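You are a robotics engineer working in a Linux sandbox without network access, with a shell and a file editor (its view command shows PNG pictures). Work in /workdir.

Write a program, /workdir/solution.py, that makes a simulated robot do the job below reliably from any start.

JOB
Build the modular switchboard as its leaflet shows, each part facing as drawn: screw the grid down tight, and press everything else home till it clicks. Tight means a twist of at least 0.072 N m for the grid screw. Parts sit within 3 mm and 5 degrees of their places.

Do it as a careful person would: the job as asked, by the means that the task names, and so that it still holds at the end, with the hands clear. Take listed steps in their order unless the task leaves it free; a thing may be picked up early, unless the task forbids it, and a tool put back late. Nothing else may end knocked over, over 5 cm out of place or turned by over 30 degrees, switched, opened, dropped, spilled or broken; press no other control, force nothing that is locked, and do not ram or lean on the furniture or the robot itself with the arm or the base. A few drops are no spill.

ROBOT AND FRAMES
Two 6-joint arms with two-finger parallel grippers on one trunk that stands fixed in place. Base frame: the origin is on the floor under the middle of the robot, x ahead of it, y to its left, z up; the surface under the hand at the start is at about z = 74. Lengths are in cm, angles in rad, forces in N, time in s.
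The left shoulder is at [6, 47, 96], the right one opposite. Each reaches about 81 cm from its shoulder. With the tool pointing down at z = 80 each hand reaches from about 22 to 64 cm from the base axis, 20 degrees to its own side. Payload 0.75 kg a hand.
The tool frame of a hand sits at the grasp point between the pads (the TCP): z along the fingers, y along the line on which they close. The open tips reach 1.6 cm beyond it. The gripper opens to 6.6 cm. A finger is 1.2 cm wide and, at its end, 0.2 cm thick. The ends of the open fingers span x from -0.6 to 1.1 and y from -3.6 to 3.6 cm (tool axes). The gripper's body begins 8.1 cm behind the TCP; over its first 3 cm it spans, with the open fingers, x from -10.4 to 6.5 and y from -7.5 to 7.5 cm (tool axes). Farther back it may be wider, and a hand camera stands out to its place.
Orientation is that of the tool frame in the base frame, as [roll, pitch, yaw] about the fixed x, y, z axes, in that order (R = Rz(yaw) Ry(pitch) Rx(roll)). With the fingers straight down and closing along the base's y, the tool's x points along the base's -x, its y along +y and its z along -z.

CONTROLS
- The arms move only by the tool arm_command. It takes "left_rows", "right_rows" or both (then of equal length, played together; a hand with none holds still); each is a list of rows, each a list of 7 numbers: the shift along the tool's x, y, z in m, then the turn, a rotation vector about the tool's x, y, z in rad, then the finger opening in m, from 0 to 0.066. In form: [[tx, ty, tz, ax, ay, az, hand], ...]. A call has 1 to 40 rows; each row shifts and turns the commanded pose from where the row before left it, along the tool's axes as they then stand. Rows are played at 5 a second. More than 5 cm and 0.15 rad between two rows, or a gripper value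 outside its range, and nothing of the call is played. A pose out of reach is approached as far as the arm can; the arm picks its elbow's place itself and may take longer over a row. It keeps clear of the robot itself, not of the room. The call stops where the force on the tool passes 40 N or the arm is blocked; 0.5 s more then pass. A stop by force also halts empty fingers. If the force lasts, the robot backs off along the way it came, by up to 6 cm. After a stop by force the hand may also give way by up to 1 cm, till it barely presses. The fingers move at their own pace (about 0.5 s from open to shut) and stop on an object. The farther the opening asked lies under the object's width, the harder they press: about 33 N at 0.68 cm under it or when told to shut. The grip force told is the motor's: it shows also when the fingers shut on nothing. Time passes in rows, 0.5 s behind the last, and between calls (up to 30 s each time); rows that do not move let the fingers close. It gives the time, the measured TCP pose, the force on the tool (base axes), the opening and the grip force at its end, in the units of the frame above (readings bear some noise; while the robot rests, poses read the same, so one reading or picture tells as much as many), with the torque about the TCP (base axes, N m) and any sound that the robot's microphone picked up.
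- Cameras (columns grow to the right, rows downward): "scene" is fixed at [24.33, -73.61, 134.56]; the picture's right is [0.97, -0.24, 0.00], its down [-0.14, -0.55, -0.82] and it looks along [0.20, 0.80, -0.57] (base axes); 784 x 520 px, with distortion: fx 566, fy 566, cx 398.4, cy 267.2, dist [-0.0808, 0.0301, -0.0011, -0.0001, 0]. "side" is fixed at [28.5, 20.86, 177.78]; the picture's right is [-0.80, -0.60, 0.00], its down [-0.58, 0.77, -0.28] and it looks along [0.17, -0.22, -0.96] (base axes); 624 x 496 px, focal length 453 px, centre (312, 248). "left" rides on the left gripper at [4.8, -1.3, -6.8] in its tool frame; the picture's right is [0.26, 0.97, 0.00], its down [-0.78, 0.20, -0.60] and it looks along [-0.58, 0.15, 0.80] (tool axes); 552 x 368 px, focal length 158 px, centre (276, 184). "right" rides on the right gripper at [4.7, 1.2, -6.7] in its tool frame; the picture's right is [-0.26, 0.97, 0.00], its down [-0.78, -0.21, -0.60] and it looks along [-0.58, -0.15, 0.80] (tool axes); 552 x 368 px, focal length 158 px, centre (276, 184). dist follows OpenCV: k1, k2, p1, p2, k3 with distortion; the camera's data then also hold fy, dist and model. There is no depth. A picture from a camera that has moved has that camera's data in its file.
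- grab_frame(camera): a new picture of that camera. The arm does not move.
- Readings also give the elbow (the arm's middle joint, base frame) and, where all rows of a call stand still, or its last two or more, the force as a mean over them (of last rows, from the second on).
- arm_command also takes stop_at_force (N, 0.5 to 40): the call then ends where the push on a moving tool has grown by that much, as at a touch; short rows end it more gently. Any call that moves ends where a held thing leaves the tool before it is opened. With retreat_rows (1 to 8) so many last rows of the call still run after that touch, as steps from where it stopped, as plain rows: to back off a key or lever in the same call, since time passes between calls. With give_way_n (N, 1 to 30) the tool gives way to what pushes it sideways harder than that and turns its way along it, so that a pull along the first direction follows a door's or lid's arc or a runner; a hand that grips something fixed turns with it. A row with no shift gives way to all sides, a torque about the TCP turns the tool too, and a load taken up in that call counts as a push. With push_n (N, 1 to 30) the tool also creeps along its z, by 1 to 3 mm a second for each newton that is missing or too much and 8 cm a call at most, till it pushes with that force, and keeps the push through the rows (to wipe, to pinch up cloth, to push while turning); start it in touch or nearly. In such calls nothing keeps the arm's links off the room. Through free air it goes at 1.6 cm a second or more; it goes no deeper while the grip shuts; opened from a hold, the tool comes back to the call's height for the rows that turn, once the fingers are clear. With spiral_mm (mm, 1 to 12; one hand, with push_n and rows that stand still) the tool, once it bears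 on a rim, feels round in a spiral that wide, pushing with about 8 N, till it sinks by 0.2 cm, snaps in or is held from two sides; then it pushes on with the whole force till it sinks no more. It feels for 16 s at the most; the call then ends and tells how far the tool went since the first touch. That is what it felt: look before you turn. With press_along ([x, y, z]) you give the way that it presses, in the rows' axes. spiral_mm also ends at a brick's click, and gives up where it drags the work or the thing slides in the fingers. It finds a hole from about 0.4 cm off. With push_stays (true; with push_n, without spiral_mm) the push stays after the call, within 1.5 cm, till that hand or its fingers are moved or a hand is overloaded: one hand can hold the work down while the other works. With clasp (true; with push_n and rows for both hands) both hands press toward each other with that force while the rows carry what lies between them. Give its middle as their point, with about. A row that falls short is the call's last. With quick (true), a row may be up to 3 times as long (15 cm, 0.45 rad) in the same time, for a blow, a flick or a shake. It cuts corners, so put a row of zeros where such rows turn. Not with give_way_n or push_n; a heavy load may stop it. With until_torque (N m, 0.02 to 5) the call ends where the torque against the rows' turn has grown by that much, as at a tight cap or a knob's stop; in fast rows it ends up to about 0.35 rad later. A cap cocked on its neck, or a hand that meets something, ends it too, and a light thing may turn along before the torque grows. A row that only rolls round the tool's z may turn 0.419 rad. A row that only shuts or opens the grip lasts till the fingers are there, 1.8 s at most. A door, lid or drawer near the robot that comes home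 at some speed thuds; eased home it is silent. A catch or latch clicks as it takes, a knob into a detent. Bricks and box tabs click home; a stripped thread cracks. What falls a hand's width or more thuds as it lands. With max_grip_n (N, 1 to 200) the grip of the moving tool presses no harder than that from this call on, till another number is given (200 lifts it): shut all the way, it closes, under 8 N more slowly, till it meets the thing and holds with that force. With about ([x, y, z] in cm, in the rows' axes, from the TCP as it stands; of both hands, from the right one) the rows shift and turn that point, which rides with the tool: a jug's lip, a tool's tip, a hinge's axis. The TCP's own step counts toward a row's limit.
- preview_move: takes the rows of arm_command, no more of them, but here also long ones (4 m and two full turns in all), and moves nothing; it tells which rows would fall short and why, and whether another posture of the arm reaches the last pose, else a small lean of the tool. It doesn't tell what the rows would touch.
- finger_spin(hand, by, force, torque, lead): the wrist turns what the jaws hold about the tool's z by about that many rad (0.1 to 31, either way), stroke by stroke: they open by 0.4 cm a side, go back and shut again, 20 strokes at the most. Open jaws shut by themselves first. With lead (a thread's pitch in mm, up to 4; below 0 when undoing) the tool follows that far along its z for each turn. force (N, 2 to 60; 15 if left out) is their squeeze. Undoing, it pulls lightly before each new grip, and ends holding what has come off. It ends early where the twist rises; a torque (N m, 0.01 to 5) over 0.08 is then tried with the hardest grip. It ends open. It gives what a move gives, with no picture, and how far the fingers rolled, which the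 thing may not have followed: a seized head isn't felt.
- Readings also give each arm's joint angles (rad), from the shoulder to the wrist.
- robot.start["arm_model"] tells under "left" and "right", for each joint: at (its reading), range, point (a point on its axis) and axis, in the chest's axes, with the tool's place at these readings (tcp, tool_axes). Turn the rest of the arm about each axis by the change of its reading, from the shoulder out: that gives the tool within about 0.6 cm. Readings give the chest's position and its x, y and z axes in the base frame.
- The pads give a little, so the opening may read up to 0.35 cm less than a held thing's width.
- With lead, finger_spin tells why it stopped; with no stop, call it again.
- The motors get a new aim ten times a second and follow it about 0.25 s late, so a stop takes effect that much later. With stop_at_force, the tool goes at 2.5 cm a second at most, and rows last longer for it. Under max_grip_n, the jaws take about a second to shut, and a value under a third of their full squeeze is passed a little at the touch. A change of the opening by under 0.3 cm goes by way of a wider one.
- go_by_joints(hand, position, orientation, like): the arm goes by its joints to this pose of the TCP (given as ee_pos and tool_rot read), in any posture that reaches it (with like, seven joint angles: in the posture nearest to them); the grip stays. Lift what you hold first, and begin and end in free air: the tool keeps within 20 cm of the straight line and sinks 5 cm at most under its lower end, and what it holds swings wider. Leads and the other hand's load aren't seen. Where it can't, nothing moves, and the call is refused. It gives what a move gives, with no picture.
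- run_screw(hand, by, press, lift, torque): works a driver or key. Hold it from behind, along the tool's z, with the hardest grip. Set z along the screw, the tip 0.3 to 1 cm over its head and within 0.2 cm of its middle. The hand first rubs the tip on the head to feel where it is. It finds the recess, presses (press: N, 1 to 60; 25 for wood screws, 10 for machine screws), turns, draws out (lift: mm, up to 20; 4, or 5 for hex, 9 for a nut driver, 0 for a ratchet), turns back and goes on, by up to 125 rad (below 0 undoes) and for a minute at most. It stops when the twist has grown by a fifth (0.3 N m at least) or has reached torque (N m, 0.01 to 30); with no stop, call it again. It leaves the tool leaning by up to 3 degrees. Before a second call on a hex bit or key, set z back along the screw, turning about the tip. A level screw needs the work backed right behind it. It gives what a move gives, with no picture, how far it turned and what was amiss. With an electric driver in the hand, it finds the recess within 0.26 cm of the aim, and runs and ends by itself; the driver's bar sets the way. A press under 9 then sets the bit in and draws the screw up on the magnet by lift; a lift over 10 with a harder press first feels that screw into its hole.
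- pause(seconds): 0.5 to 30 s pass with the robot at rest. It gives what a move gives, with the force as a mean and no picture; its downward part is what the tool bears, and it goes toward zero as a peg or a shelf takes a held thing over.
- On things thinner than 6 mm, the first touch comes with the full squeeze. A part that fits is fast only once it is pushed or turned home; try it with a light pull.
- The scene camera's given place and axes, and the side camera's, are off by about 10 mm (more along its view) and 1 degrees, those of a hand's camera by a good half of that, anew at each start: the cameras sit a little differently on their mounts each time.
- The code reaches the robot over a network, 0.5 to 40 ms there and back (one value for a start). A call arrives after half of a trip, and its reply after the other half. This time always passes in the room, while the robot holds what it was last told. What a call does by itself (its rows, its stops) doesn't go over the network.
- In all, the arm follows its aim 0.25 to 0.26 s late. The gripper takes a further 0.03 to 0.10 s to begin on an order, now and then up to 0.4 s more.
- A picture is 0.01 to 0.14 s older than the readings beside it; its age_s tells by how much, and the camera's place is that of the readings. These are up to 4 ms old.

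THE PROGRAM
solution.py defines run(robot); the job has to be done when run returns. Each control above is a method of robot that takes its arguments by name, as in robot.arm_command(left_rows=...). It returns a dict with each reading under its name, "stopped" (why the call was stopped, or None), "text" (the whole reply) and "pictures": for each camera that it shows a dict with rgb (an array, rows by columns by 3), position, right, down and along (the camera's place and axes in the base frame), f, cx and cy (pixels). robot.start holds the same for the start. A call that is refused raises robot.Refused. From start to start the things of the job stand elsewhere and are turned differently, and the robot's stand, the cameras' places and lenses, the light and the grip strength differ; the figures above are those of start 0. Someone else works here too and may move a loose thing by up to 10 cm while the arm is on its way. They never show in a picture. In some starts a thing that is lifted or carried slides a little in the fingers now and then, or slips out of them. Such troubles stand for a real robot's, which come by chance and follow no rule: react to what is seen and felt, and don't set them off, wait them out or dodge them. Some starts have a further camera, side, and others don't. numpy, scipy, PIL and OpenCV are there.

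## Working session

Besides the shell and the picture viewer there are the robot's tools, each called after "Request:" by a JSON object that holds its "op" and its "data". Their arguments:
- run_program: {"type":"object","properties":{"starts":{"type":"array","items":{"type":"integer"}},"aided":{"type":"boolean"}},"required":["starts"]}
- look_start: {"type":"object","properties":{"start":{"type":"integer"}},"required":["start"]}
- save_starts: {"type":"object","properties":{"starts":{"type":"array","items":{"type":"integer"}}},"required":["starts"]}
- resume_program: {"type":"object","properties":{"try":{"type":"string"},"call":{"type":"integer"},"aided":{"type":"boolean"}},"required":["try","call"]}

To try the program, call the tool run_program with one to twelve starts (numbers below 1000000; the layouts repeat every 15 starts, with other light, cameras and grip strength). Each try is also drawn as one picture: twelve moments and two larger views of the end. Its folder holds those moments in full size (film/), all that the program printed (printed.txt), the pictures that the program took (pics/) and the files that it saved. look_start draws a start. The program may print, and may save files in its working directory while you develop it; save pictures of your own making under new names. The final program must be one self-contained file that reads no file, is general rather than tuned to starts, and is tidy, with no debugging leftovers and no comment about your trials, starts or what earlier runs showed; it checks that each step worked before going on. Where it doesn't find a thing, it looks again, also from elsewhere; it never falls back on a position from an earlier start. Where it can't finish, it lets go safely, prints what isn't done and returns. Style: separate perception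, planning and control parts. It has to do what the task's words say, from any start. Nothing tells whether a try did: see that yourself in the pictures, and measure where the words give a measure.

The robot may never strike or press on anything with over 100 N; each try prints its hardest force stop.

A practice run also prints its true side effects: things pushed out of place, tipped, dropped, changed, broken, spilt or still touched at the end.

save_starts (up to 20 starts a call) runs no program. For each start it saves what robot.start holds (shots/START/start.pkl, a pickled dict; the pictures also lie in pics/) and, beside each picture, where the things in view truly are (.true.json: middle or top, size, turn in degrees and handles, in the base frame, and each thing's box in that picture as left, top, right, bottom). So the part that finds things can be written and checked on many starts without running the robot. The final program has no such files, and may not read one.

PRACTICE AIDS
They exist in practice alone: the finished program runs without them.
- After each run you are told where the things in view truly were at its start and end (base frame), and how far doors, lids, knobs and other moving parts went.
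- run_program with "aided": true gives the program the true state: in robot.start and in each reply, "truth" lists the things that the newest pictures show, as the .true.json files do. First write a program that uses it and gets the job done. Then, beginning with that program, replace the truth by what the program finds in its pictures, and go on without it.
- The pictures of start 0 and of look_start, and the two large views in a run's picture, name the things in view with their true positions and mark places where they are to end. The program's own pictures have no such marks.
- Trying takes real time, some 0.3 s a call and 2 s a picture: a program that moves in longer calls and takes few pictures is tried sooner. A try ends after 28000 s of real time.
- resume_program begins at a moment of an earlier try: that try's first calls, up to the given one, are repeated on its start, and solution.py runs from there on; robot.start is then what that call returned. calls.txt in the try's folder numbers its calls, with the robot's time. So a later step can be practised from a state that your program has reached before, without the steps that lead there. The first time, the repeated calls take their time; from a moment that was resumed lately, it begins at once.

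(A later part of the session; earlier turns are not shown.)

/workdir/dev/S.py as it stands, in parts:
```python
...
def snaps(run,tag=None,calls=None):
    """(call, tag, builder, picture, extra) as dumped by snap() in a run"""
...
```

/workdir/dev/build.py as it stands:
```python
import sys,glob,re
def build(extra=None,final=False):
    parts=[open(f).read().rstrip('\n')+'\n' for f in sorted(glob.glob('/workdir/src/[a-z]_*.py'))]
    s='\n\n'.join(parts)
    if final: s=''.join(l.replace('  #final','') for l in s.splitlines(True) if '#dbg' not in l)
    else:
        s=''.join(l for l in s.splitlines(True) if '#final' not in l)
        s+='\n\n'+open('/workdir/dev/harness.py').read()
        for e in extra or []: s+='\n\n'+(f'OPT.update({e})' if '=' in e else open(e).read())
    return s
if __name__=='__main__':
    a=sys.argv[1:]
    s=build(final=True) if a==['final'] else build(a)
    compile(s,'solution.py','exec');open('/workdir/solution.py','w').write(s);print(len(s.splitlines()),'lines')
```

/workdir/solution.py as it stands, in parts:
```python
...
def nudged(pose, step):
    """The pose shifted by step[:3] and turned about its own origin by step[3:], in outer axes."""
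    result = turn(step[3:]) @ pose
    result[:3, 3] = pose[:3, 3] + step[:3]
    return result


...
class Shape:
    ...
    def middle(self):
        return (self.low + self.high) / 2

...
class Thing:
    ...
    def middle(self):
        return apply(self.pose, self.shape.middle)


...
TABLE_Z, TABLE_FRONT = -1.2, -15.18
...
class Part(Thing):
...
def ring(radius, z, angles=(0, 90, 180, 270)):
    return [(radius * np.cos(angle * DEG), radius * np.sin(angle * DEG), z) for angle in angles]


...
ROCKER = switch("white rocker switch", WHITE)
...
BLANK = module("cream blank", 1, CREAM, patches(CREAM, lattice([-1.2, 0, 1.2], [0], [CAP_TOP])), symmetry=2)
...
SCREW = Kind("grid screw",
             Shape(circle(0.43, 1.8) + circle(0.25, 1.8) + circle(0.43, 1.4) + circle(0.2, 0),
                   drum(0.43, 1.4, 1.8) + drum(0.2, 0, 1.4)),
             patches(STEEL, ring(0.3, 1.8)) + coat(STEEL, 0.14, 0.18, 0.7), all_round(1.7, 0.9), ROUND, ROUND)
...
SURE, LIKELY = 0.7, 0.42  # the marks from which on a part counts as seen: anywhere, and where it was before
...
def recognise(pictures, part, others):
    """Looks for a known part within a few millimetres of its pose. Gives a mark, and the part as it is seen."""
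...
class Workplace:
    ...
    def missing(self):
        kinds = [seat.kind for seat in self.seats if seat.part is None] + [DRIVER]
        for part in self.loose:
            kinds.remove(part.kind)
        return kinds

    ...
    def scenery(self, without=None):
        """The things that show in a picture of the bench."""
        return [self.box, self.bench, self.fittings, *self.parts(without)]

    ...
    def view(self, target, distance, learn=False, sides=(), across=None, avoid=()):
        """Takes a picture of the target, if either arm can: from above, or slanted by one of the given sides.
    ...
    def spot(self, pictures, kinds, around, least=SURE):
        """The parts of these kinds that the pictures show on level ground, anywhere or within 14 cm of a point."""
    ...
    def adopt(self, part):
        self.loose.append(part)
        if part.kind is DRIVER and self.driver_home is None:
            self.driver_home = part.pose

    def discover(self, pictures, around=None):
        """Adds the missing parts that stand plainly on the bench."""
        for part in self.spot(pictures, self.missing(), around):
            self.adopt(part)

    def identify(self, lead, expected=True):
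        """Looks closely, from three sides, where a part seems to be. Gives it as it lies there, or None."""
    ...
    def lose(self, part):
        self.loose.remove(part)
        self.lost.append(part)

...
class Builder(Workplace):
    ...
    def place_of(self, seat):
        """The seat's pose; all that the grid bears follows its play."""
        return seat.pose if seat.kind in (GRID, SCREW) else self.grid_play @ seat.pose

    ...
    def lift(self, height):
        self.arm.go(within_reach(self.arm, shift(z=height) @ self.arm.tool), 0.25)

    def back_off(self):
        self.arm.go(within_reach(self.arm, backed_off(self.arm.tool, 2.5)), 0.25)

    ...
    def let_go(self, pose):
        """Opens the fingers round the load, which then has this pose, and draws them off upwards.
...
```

```bash
cd /workdir && cp /tmp/a.py /tmp/t.py && cat > /tmp/a.py <<'EOF'
from dev.ed import sub
sub('f', '''    def let_go(self, pose):
        """Opens the fingers round the load, which then has this pose, and draws them off upwards.
''', '''    def let_go(self, pose, seat=None):
        """Opens the fingers round the load, which then has this pose, loose or in a seat, and draws them off upwards.
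''')
sub('f', '''        arm.load, part.pose = None, pose
        self.back_off()
        return part
''', '''        arm.load, part.pose = None, pose
        if seat is None:
            self.loose.append(part)
        else:
            seat.part = part
            self.built.append(part)
        self.back_off()
''')
sub('f', '''        self.loose.append(self.let_go(place))
        self.lose(self.loose[-1])
''', '''        self.let_go(place)
        self.lose(self.loose[-1])
''')
sub('f', '''        self.loose.append(self.let_go(place))
''', '''        self.let_go(place)
''')
sub('f', '''                seat.part = self.let_go(carry.goal if seat.kind is SCREW else self.place_of(seat) @ twist)
                return self.built.append(seat.part)
''', '''                return self.let_go(carry.goal if seat.kind is SCREW else self.place_of(seat) @ twist, seat)
''')
sub('f', '''        self.lift(1.6)
        unturned =''', '''        unturned =''')
sub('f', '''        arm.holds = [nudged(part.pose, share * unturned) for share in shares]
''', '''        arm.holds = [nudged(part.pose, share * unturned) for share in shares]
        self.lift(1.6)
''')
sub('c', '''    if mark < SURE - 0.05:
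        return None
    kinds =''', '''    if mark < SURE - 0.05 or (part.middle[:2] > LEAFLET_CORNER).all():
        return None
    kinds =''')
sub('b', '''TABLE_Z, TABLE_FRONT = -1.2, -15.18
''', '''TABLE_Z, TABLE_FRONT = -1.2, -15.18
LEAFLET_CORNER = (18.5, -10.0)  # beyond it in both x and y stands the leaflet, with drawings of the parts
''')
sub('c', '''def specks(picture, points, window):''', '''def bleached_blank(picture, rocker, things):
    """The blank, if the picture shows that a seeming rocker is it. Glare may bleach its cream, but never feigns it."""
    mark, blank = recognise([picture], Part(BLANK, rocker.pose), things)
    return blank if mark > SURE and mark > recognise([picture], rocker, things)[0] + 0.15 else None


def specks(picture, points, window):''')
sub('f', '''        for lead in self.spot(pictures, self.missing(), None, LIKELY):
            if part := self.identify(lead):
                self.adopt(part)
''', '''        if self.unmask_blank():
            self.discover(pictures)
        for lead in self.spot(pictures, self.missing(), None, LIKELY):
            if part := self.identify(lead):
                self.adopt(part)

    def unmask_blank(self):
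        """If the blank is missing, looks from several sides whether it passes for a rocker. Tells whether it did."""
        rockers = sorted((part for part in self.loose if part.kind is ROCKER), key=lambda part: part.evidence)
        sides = ring(0.7, 0, self.dice.uniform(0, 90) + np.array([0, 180, 90, 270]))
        for side, rocker in itertools.product(sides, rockers) if BLANK in self.missing() else ():
            for picture in self.view(rocker.middle, 15, sides=[side]):
                if blank := bleached_blank(picture, rocker, self.scenery(rocker)):
                    self.loose.remove(rocker)
                    self.adopt(blank)
                    return True
        return False
''')
sub('f', '''        self.lost.clear()
        if not any(''', '''        self.lost.clear()
        if kind in (ROCKER, BLANK):
            self.unmask_blank()
        if not any(''')
sub('f', 'PATIENCE = 2400', 'PATIENCE = 1500')
EOF
python3 - < /tmp/a.py && python3 dev/build.py clock=4500 && cat > /tmp/c.py <<'EOF'
from dev.S import *
import time
n=0
for i,t,J,p,x in snaps('069_start102','confirm'):
    part=x[0] if isinstance(x,(tuple,list)) else x
    if part.kind is ROCKER:
        print(i,bleached_blank(p,part,J.scenery(part)),J.unmask_blank(),end='; ')
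    if part.kind is BLANK:
        J.loose.remove(part);J.loose[:]=[q for q in J.loose if q.kind is not ROCKER]+[Part(ROCKER,part.pose)]
        J.view=lambda *a,**k:[p]
        print('\nblank',i,J.unmask_blank(),[q.kind.name for q in J.loose],[k.name for k in J.missing()]);break
EOF
timeout 25 python3 - < /tmp/c.py; python3 dev/build.py final; awk 'length>120' solution.py; python3 - < dev/lint.py; diff bak/solution_070.py solution.py | grep -c '^[<>]'; grep -n "def scenery" -A3 solution.py; grep -n "def take(" -A42 solution.py | tail -12; rm -rf bak/src_071; cp -r src bak/src_071; cp solution.py bak/solution_071.py
```

```text
3371 lines
1059 None False; 1062 None False; 1083 None False; 1086 None False; 1121 None False; 1124 None False; [0] found cream blank [-11.55 -15.47 -0.02] y133.7 t0.3 0.0

blank 1244 True ['cover plate', 'grey bell push', 'regulator knob', 'screwdriver', 'cream blank'] ['white rocker switch']
3191 lines
clash ('verify_part', 3) kind
clash ('plan_set_down', 2) costs
clash ('align', 6) _
unused {'run'} {'run'} set()
46
2153:    def scenery(self, without=None):
2154-        """The things that show in a picture of the bench."""
2155-        return [self.box, self.bench, self.fittings, *self.parts(without)]
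2156-
2503-        arm.load, arm.purchase, part.pose = part, carry.held, shift(slip[0], 0, slip[2]) @ carry.held
2504-        unturned = difference(inverse(carry.take), carry.held)
2505-        shares = np.linspace(0, 1, int(length(unturned[3:]) / 0.12) + 1)
2506-        arm.holds = [nudged(part.pose, share * unturned) for share in shares]
2507-        self.lift(1.6)
2508-        self.check_hold(arm.picture())
2509-
2510-    def reconsider(self, part):
2511-        """Fails so that a part which no hand can take, as things seem to lie, is looked at afresh."""
2512-        self.lose(part)
2513-        self.snags.clear()
2514-        raise Failure(f"no hand can take the {part.kind.name} where it lies")
```

Request:
{"op": "run_program", "data": {"starts": [124,125,126,127]}}

```text
start 124: the program ran to its end; ended at 1841 s after 1349 calls; force stops 0; side effects: none; picture: runs/071_start124/film.png
truly, at the start (base frame, cm): grey module grid middle [36.2, 34.0, 77.6], turned -90.0 degrees; blue neutral bar middle [54.1, -9.3, 75.9], turned 136.0 degrees; green earth bar middle [58.6, -23.3, 75.9], turned -91.0 degrees; amber indicator module middle [42.1, -14.2, 76.9], turned 93.0 degrees; white rocker switch middle [32.5, -10.0, 76.9], turned -90.0 degrees; white rocker switch middle [40.0, -22.4, 76.9], turned -90.0 degrees; white rocker switch middle [29.9, -27.6, 76.9], turned -125.0 degrees; fan regulator middle [48.2, -28.0, 77.4], turned -90.0 degrees; red power switch middle [32.5, -22.4, 76.9], turned -90.0 degrees; socket module middle [48.2, -20.5, 76.9], turned -90.0 degrees; cream blank module middle [41.5, -26.6, 76.9], turned -74.0 degrees; white rocker switch middle [40.0, -10.0, 76.9], turned -90.0 degrees; grey bell push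 middle [32.5, -16.2, 76.9], turned -90.0 degrees; white cover plate middle [51.8, 34.0, 77.7], turned -90.0 degrees; black regulator knob middle [54.3, -30.7, 75.9], turned 110.0 degrees; wooden wall box middle [40.2, 7.0, 77.7], turned -90.0 degrees
truly, at the end (base frame, cm): grey module grid middle [40.1, 6.9, 79.5], turned -90.0 degrees; blue neutral bar middle [43.1, 6.9, 76.5], turned -90.0 degrees; green earth bar middle [37.1, 6.9, 76.5], turned -90.0 degrees; amber indicator module middle [43.5, 12.5, 79.3], turned 90.0 degrees; white rocker switch middle [43.5, 10.3, 79.4], turned -90.0 degrees; white rocker switch middle [43.5, 5.8, 79.4], turned -90.0 degrees; white rocker switch middle [36.8, 3.5, 79.4], turned -90.0 degrees; fan regulator middle [43.5, 2.4, 79.9], turned -90.0 degrees; red power switch middle [36.8, 12.5, 79.4], turned -90.0 degrees; socket module middle [36.8, 9.1, 79.4], turned -90.0 degrees; cream blank module middle [36.8, 5.8, 79.3], turned 90.0 degrees; white rocker switch middle [43.5, 8.0, 79.4], turned -90.0 degrees; grey bell push middle [36.8, 1.3, 79.4], turned -90.0 degrees; white cover plate middle [40.1, 6.9, 80.6], turned 90.0 degrees; black regulator knob middle [43.5, 2.4, 81.8], turned 60.0 degrees; blue plug middle [34.4, -45.2, 75.8], turned -90.0 degrees
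A grid screw took a twist of 0.15 N m.
A grid screw took a twist of 0.16 N m.
The switchboard is built.

start 125: the program ran to its end; ended at 1824 s after 1321 calls; force stops 0; side effects: none; picture: runs/071_start125/film.png
truly, at the start (base frame, cm): grey module grid middle [36.2, 34.0, 77.6], turned -90.0 degrees; blue neutral bar middle [49.8, -8.9, 75.9], turned -54.0 degrees; green earth bar middle [57.2, -13.5, 75.9], turned -90.0 degrees; amber indicator module middle [43.7, -11.8, 76.9], turned -166.0 degrees; white rocker switch middle [30.6, -13.7, 76.9], turned -137.0 degrees; white rocker switch middle [26.9, -3.1, 75.7], turned -179.0 degrees; white rocker switch middle [32.5, -28.6, 76.9], turned -90.0 degrees; fan regulator middle [48.2, -28.0, 77.4], turned -90.0 degrees; red power switch middle [36.5, -15.6, 76.9], turned 12.0 degrees; socket module middle [45.2, -22.2, 76.9], turned -90.0 degrees; cream blank module middle [40.0, -28.6, 76.9], turned -90.0 degrees; white rocker switch middle [39.2, -22.5, 76.9], turned -156.0 degrees; grey bell push middle [28.5, 5.1, 76.9], turned -176.0 degrees; white cover plate middle [51.8, 34.0, 77.7], turned -90.0 degrees; black regulator knob middle [57.9, -32.4, 75.9], turned 8.0 degrees; wooden wall box middle [40.2, 7.0, 77.7], turned -90.0 degrees
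truly, at the end (base frame, cm): grey module grid middle [40.1, 6.9, 79.5], turned -90.0 degrees; blue neutral bar middle [43.1, 6.9, 76.5], turned -89.0 degrees; green earth bar middle [37.1, 6.9, 76.5], turned -90.0 degrees; amber indicator module middle [43.5, 12.5, 79.4], turned 91.0 degrees; white rocker switch middle [43.5, 5.8, 79.4], turned -90.0 degrees; white rocker switch middle [43.5, 10.3, 79.4], turned -89.0 degrees; white rocker switch middle [43.5, 8.0, 79.4], turned -90.0 degrees; fan regulator middle [43.5, 2.4, 79.9], turned -90.0 degrees; red power switch middle [36.8, 12.5, 79.4], turned -90.0 degrees; socket module middle [36.8, 9.2, 79.4], turned -90.0 degrees; cream blank module middle [36.8, 5.8, 79.3], turned 90.0 degrees; white rocker switch middle [36.8, 3.5, 79.4], turned -90.0 degrees; grey bell push middle [36.8, 1.3, 79.4], turned -90.0 degrees; white cover plate middle [40.1, 6.9, 80.6], turned 90.0 degrees; black regulator knob middle [43.5, 2.4, 81.8], turned 68.0 degrees; blue plug middle [34.4, -45.2, 75.8], turned -90.0 degrees
Trying again, as the blue neutral bar is not where it was.
A grid screw took a twist of 0.16 N m.
A grid screw took a twist of 0.22 N m.
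The switchboard is built.

start 126: the program ran to its end; ended at 2189 s after 1600 calls; force stops 0; side effects: none; picture: runs/071_start126/film.png
truly, at the start (base frame, cm): grey module grid middle [36.2, 24.0, 77.6], turned -90.0 degrees; blue neutral bar middle [53.6, -17.1, 75.9], turned -177.0 degrees; green earth bar middle [57.2, -23.5, 75.9], turned -90.0 degrees; amber indicator module middle [31.3, -40.6, 76.9], turned -34.0 degrees; white rocker switch middle [33.7, -18.2, 76.9], turned 67.0 degrees; white rocker switch middle [40.0, -32.4, 76.9], turned -90.0 degrees; white rocker switch middle [29.9, -27.0, 76.9], turned 85.0 degrees; fan regulator middle [48.8, -39.3, 77.4], turned 155.0 degrees; red power switch middle [32.5, -32.4, 76.9], turned -90.0 degrees; socket module middle [49.0, -31.3, 76.9], turned 24.0 degrees; cream blank module middle [37.1, -26.5, 76.9], turned -30.0 degrees; white rocker switch middle [52.2, -22.0, 76.9], turned 146.0 degrees; grey bell push middle [46.1, -22.3, 76.9], turned -11.0 degrees; white cover plate middle [51.8, 24.0, 77.7], turned -90.0 degrees; black regulator knob middle [55.7, -39.5, 75.9], turned 90.0 degrees; wooden wall box middle [40.2, -3.0, 77.7], turned -90.0 degrees
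truly, at the end (base frame, cm): grey module grid middle [40.1, -3.1, 79.5], turned -91.0 degrees; blue neutral bar middle [43.2, -3.0, 76.5], turned -91.0 degrees; green earth bar middle [37.2, -3.0, 76.5], turned -91.0 degrees; amber indicator module middle [43.5, 2.5, 79.4], turned -91.0 degrees; white rocker switch middle [36.7, -6.4, 79.4], turned -91.0 degrees; white rocker switch middle [43.5, 0.3, 79.4], turned -91.0 degrees; white rocker switch middle [43.5, -2.0, 79.4], turned -91.0 degrees; fan regulator middle [43.4, -7.6, 79.9], turned -91.0 degrees; red power switch middle [36.8, 2.6, 79.4], turned -90.0 degrees; socket module middle [36.8, -0.8, 79.4], turned -91.0 degrees; cream blank module middle [36.7, -4.1, 79.4], turned -91.0 degrees; white rocker switch middle [43.4, -4.2, 79.4], turned -91.0 degrees; grey bell push middle [36.7, -8.6, 79.4], turned -91.0 degrees; white cover plate middle [40.2, -3.0, 80.6], turned 89.0 degrees; black regulator knob middle [43.4, -7.6, 81.8], turned -151.0 degrees; red plug middle [34.4, -48.6, 75.8], turned -90.0 degrees
A grid screw took a twist of 0.16 N m.
A grid screw took a twist of 0.21 N m.
Trying again, as the cream blank has shifted in the fingers.
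Trying again, as the arm was stopped on its way.
Trying again, as the cover plate does not sit in its place.
The switchboard is built.

start 127: the program ran to its end; ended at 2338 s after 1613 calls; force stops 0; side effects: none; picture: runs/071_start127/film.png
truly, at the start (base frame, cm): grey module grid middle [36.2, 44.0, 77.6], turned -90.0 degrees; blue neutral bar middle [52.2, -3.5, 75.9], turned -90.0 degrees; green earth bar middle [57.2, -3.5, 75.9], turned -90.0 degrees; grid screw middle [53.5, -14.5, 76.1], turned 102.0 degrees; grid screw middle [26.6, -6.0, 74.9], turned -89.0 degrees; amber indicator module middle [40.0, -6.2, 76.9], turned -90.0 degrees; white rocker switch middle [29.1, 9.1, 76.9], turned -1.0 degrees; white rocker switch middle [28.5, -0.3, 76.9], turned -65.0 degrees; white rocker switch middle [29.0, -20.9, 76.9], turned -31.0 degrees; fan regulator middle [56.6, -21.2, 77.4], turned -115.0 degrees; red power switch middle [29.4, -13.9, 76.9], turned -75.0 degrees; socket module middle [48.2, -10.5, 76.9], turned -90.0 degrees; cream blank module middle [47.5, -3.3, 76.9], turned -140.0 degrees; white rocker switch middle [36.0, -18.0, 76.9], turned -172.0 degrees; grey bell push middle [50.2, -19.1, 76.9], turned -16.0 degrees; white cover plate middle [51.8, 44.0, 77.7], turned -90.0 degrees
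truly, at the end (base frame, cm): grey module grid middle [40.2, 17.0, 79.5], turned -90.0 degrees; blue neutral bar middle [43.2, 16.9, 76.5], turned -90.0 degrees; green earth bar middle [37.2, 16.9, 76.5], turned -90.0 degrees; amber indicator module middle [43.6, 22.6, 79.3], turned -90.0 degrees; white rocker switch middle [43.6, 20.3, 79.4], turned -90.0 degrees; white rocker switch middle [43.6, 18.1, 79.4], turned -91.0 degrees; white rocker switch middle [36.9, 13.6, 79.4], turned -90.0 degrees; fan regulator middle [43.6, 12.5, 79.9], turned -90.0 degrees; red power switch middle [36.9, 22.6, 79.4], turned -90.0 degrees; socket module middle [36.9, 19.2, 79.4], turned -90.0 degrees; cream blank module middle [36.8, 15.8, 79.4], turned -90.0 degrees; white rocker switch middle [43.6, 15.8, 79.4], turned -90.0 degrees; grey bell push middle [36.9, 11.3, 79.4], turned -90.0 degrees; white cover plate middle [40.2, 16.9, 80.6], turned -90.0 degrees; black regulator knob middle [43.6, 12.5, 81.8], turned -126.0 degrees; yellow plug middle [39.9, -45.2, 75.8], turned -90.0 degrees
Trying again, as the grid screw is not where it was.
A grid screw took a twist of 0.17 N m.
A grid screw took a twist of 0.16 N m.
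The switchboard is built.
```

```bash
cd /workdir && cmp solution.py runs/071_start127/solution.py && echo same && grep -c "#dbg\|#final\|pickle\|open(" solution.py; python3 - <<'EOF'
import cv2,glob,numpy as np
I=[]
for n in range(124,128):
    im=cv2.imread(f'runs/071_start{n}/film.png');h=im.shape[0];im=im[int(h*0.55):];I.append(cv2.resize(im,(900,int(im.shape[0]*900/im.shape[1]))))
h=min(i.shape[0] for i in I);I=[i[:h] for i in I]
cv2.imwrite('v/end.png',np.vstack([np.hstack(I[:2]),np.hstack(I[2:])]))
EOF
```

```text
same
0
```

View /workdir/v/end.png

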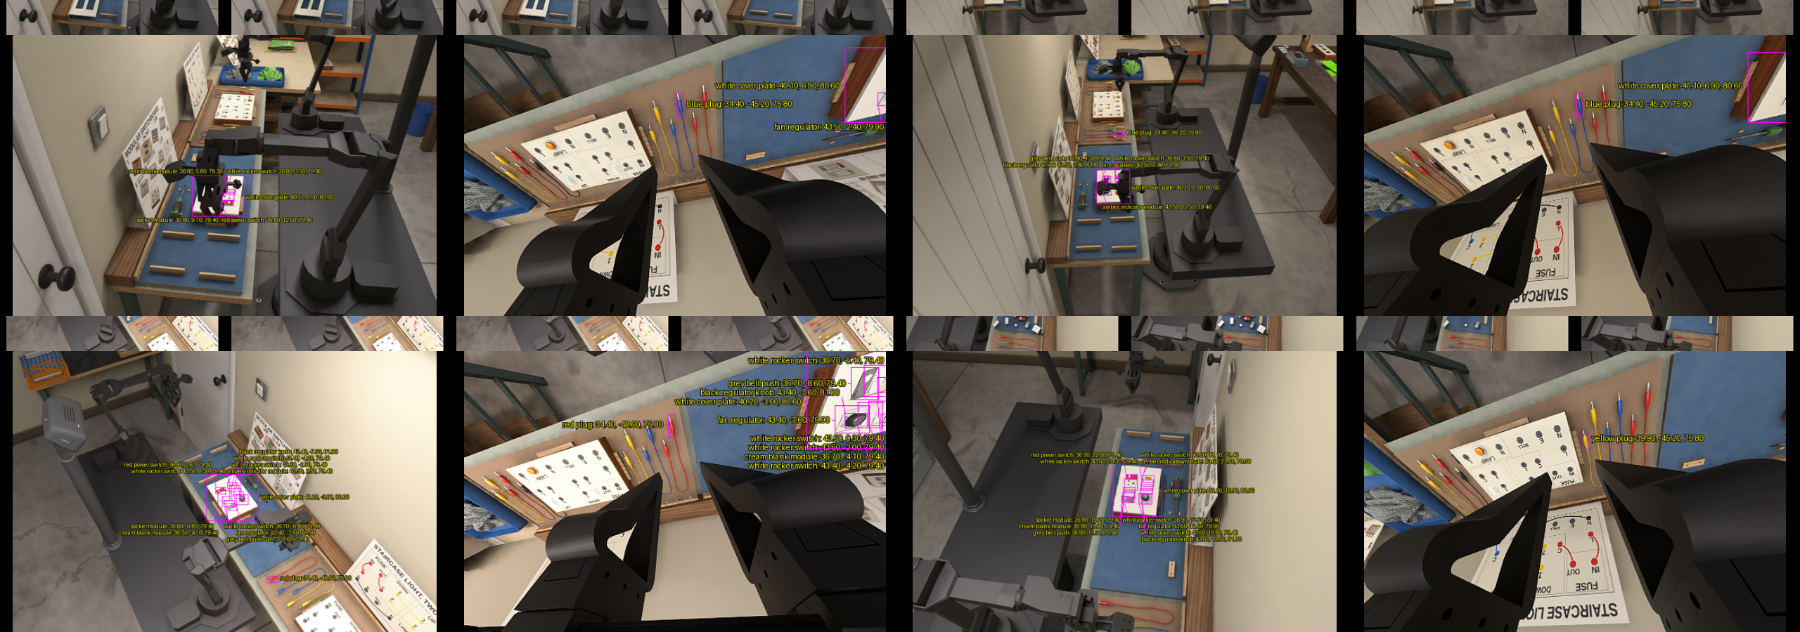

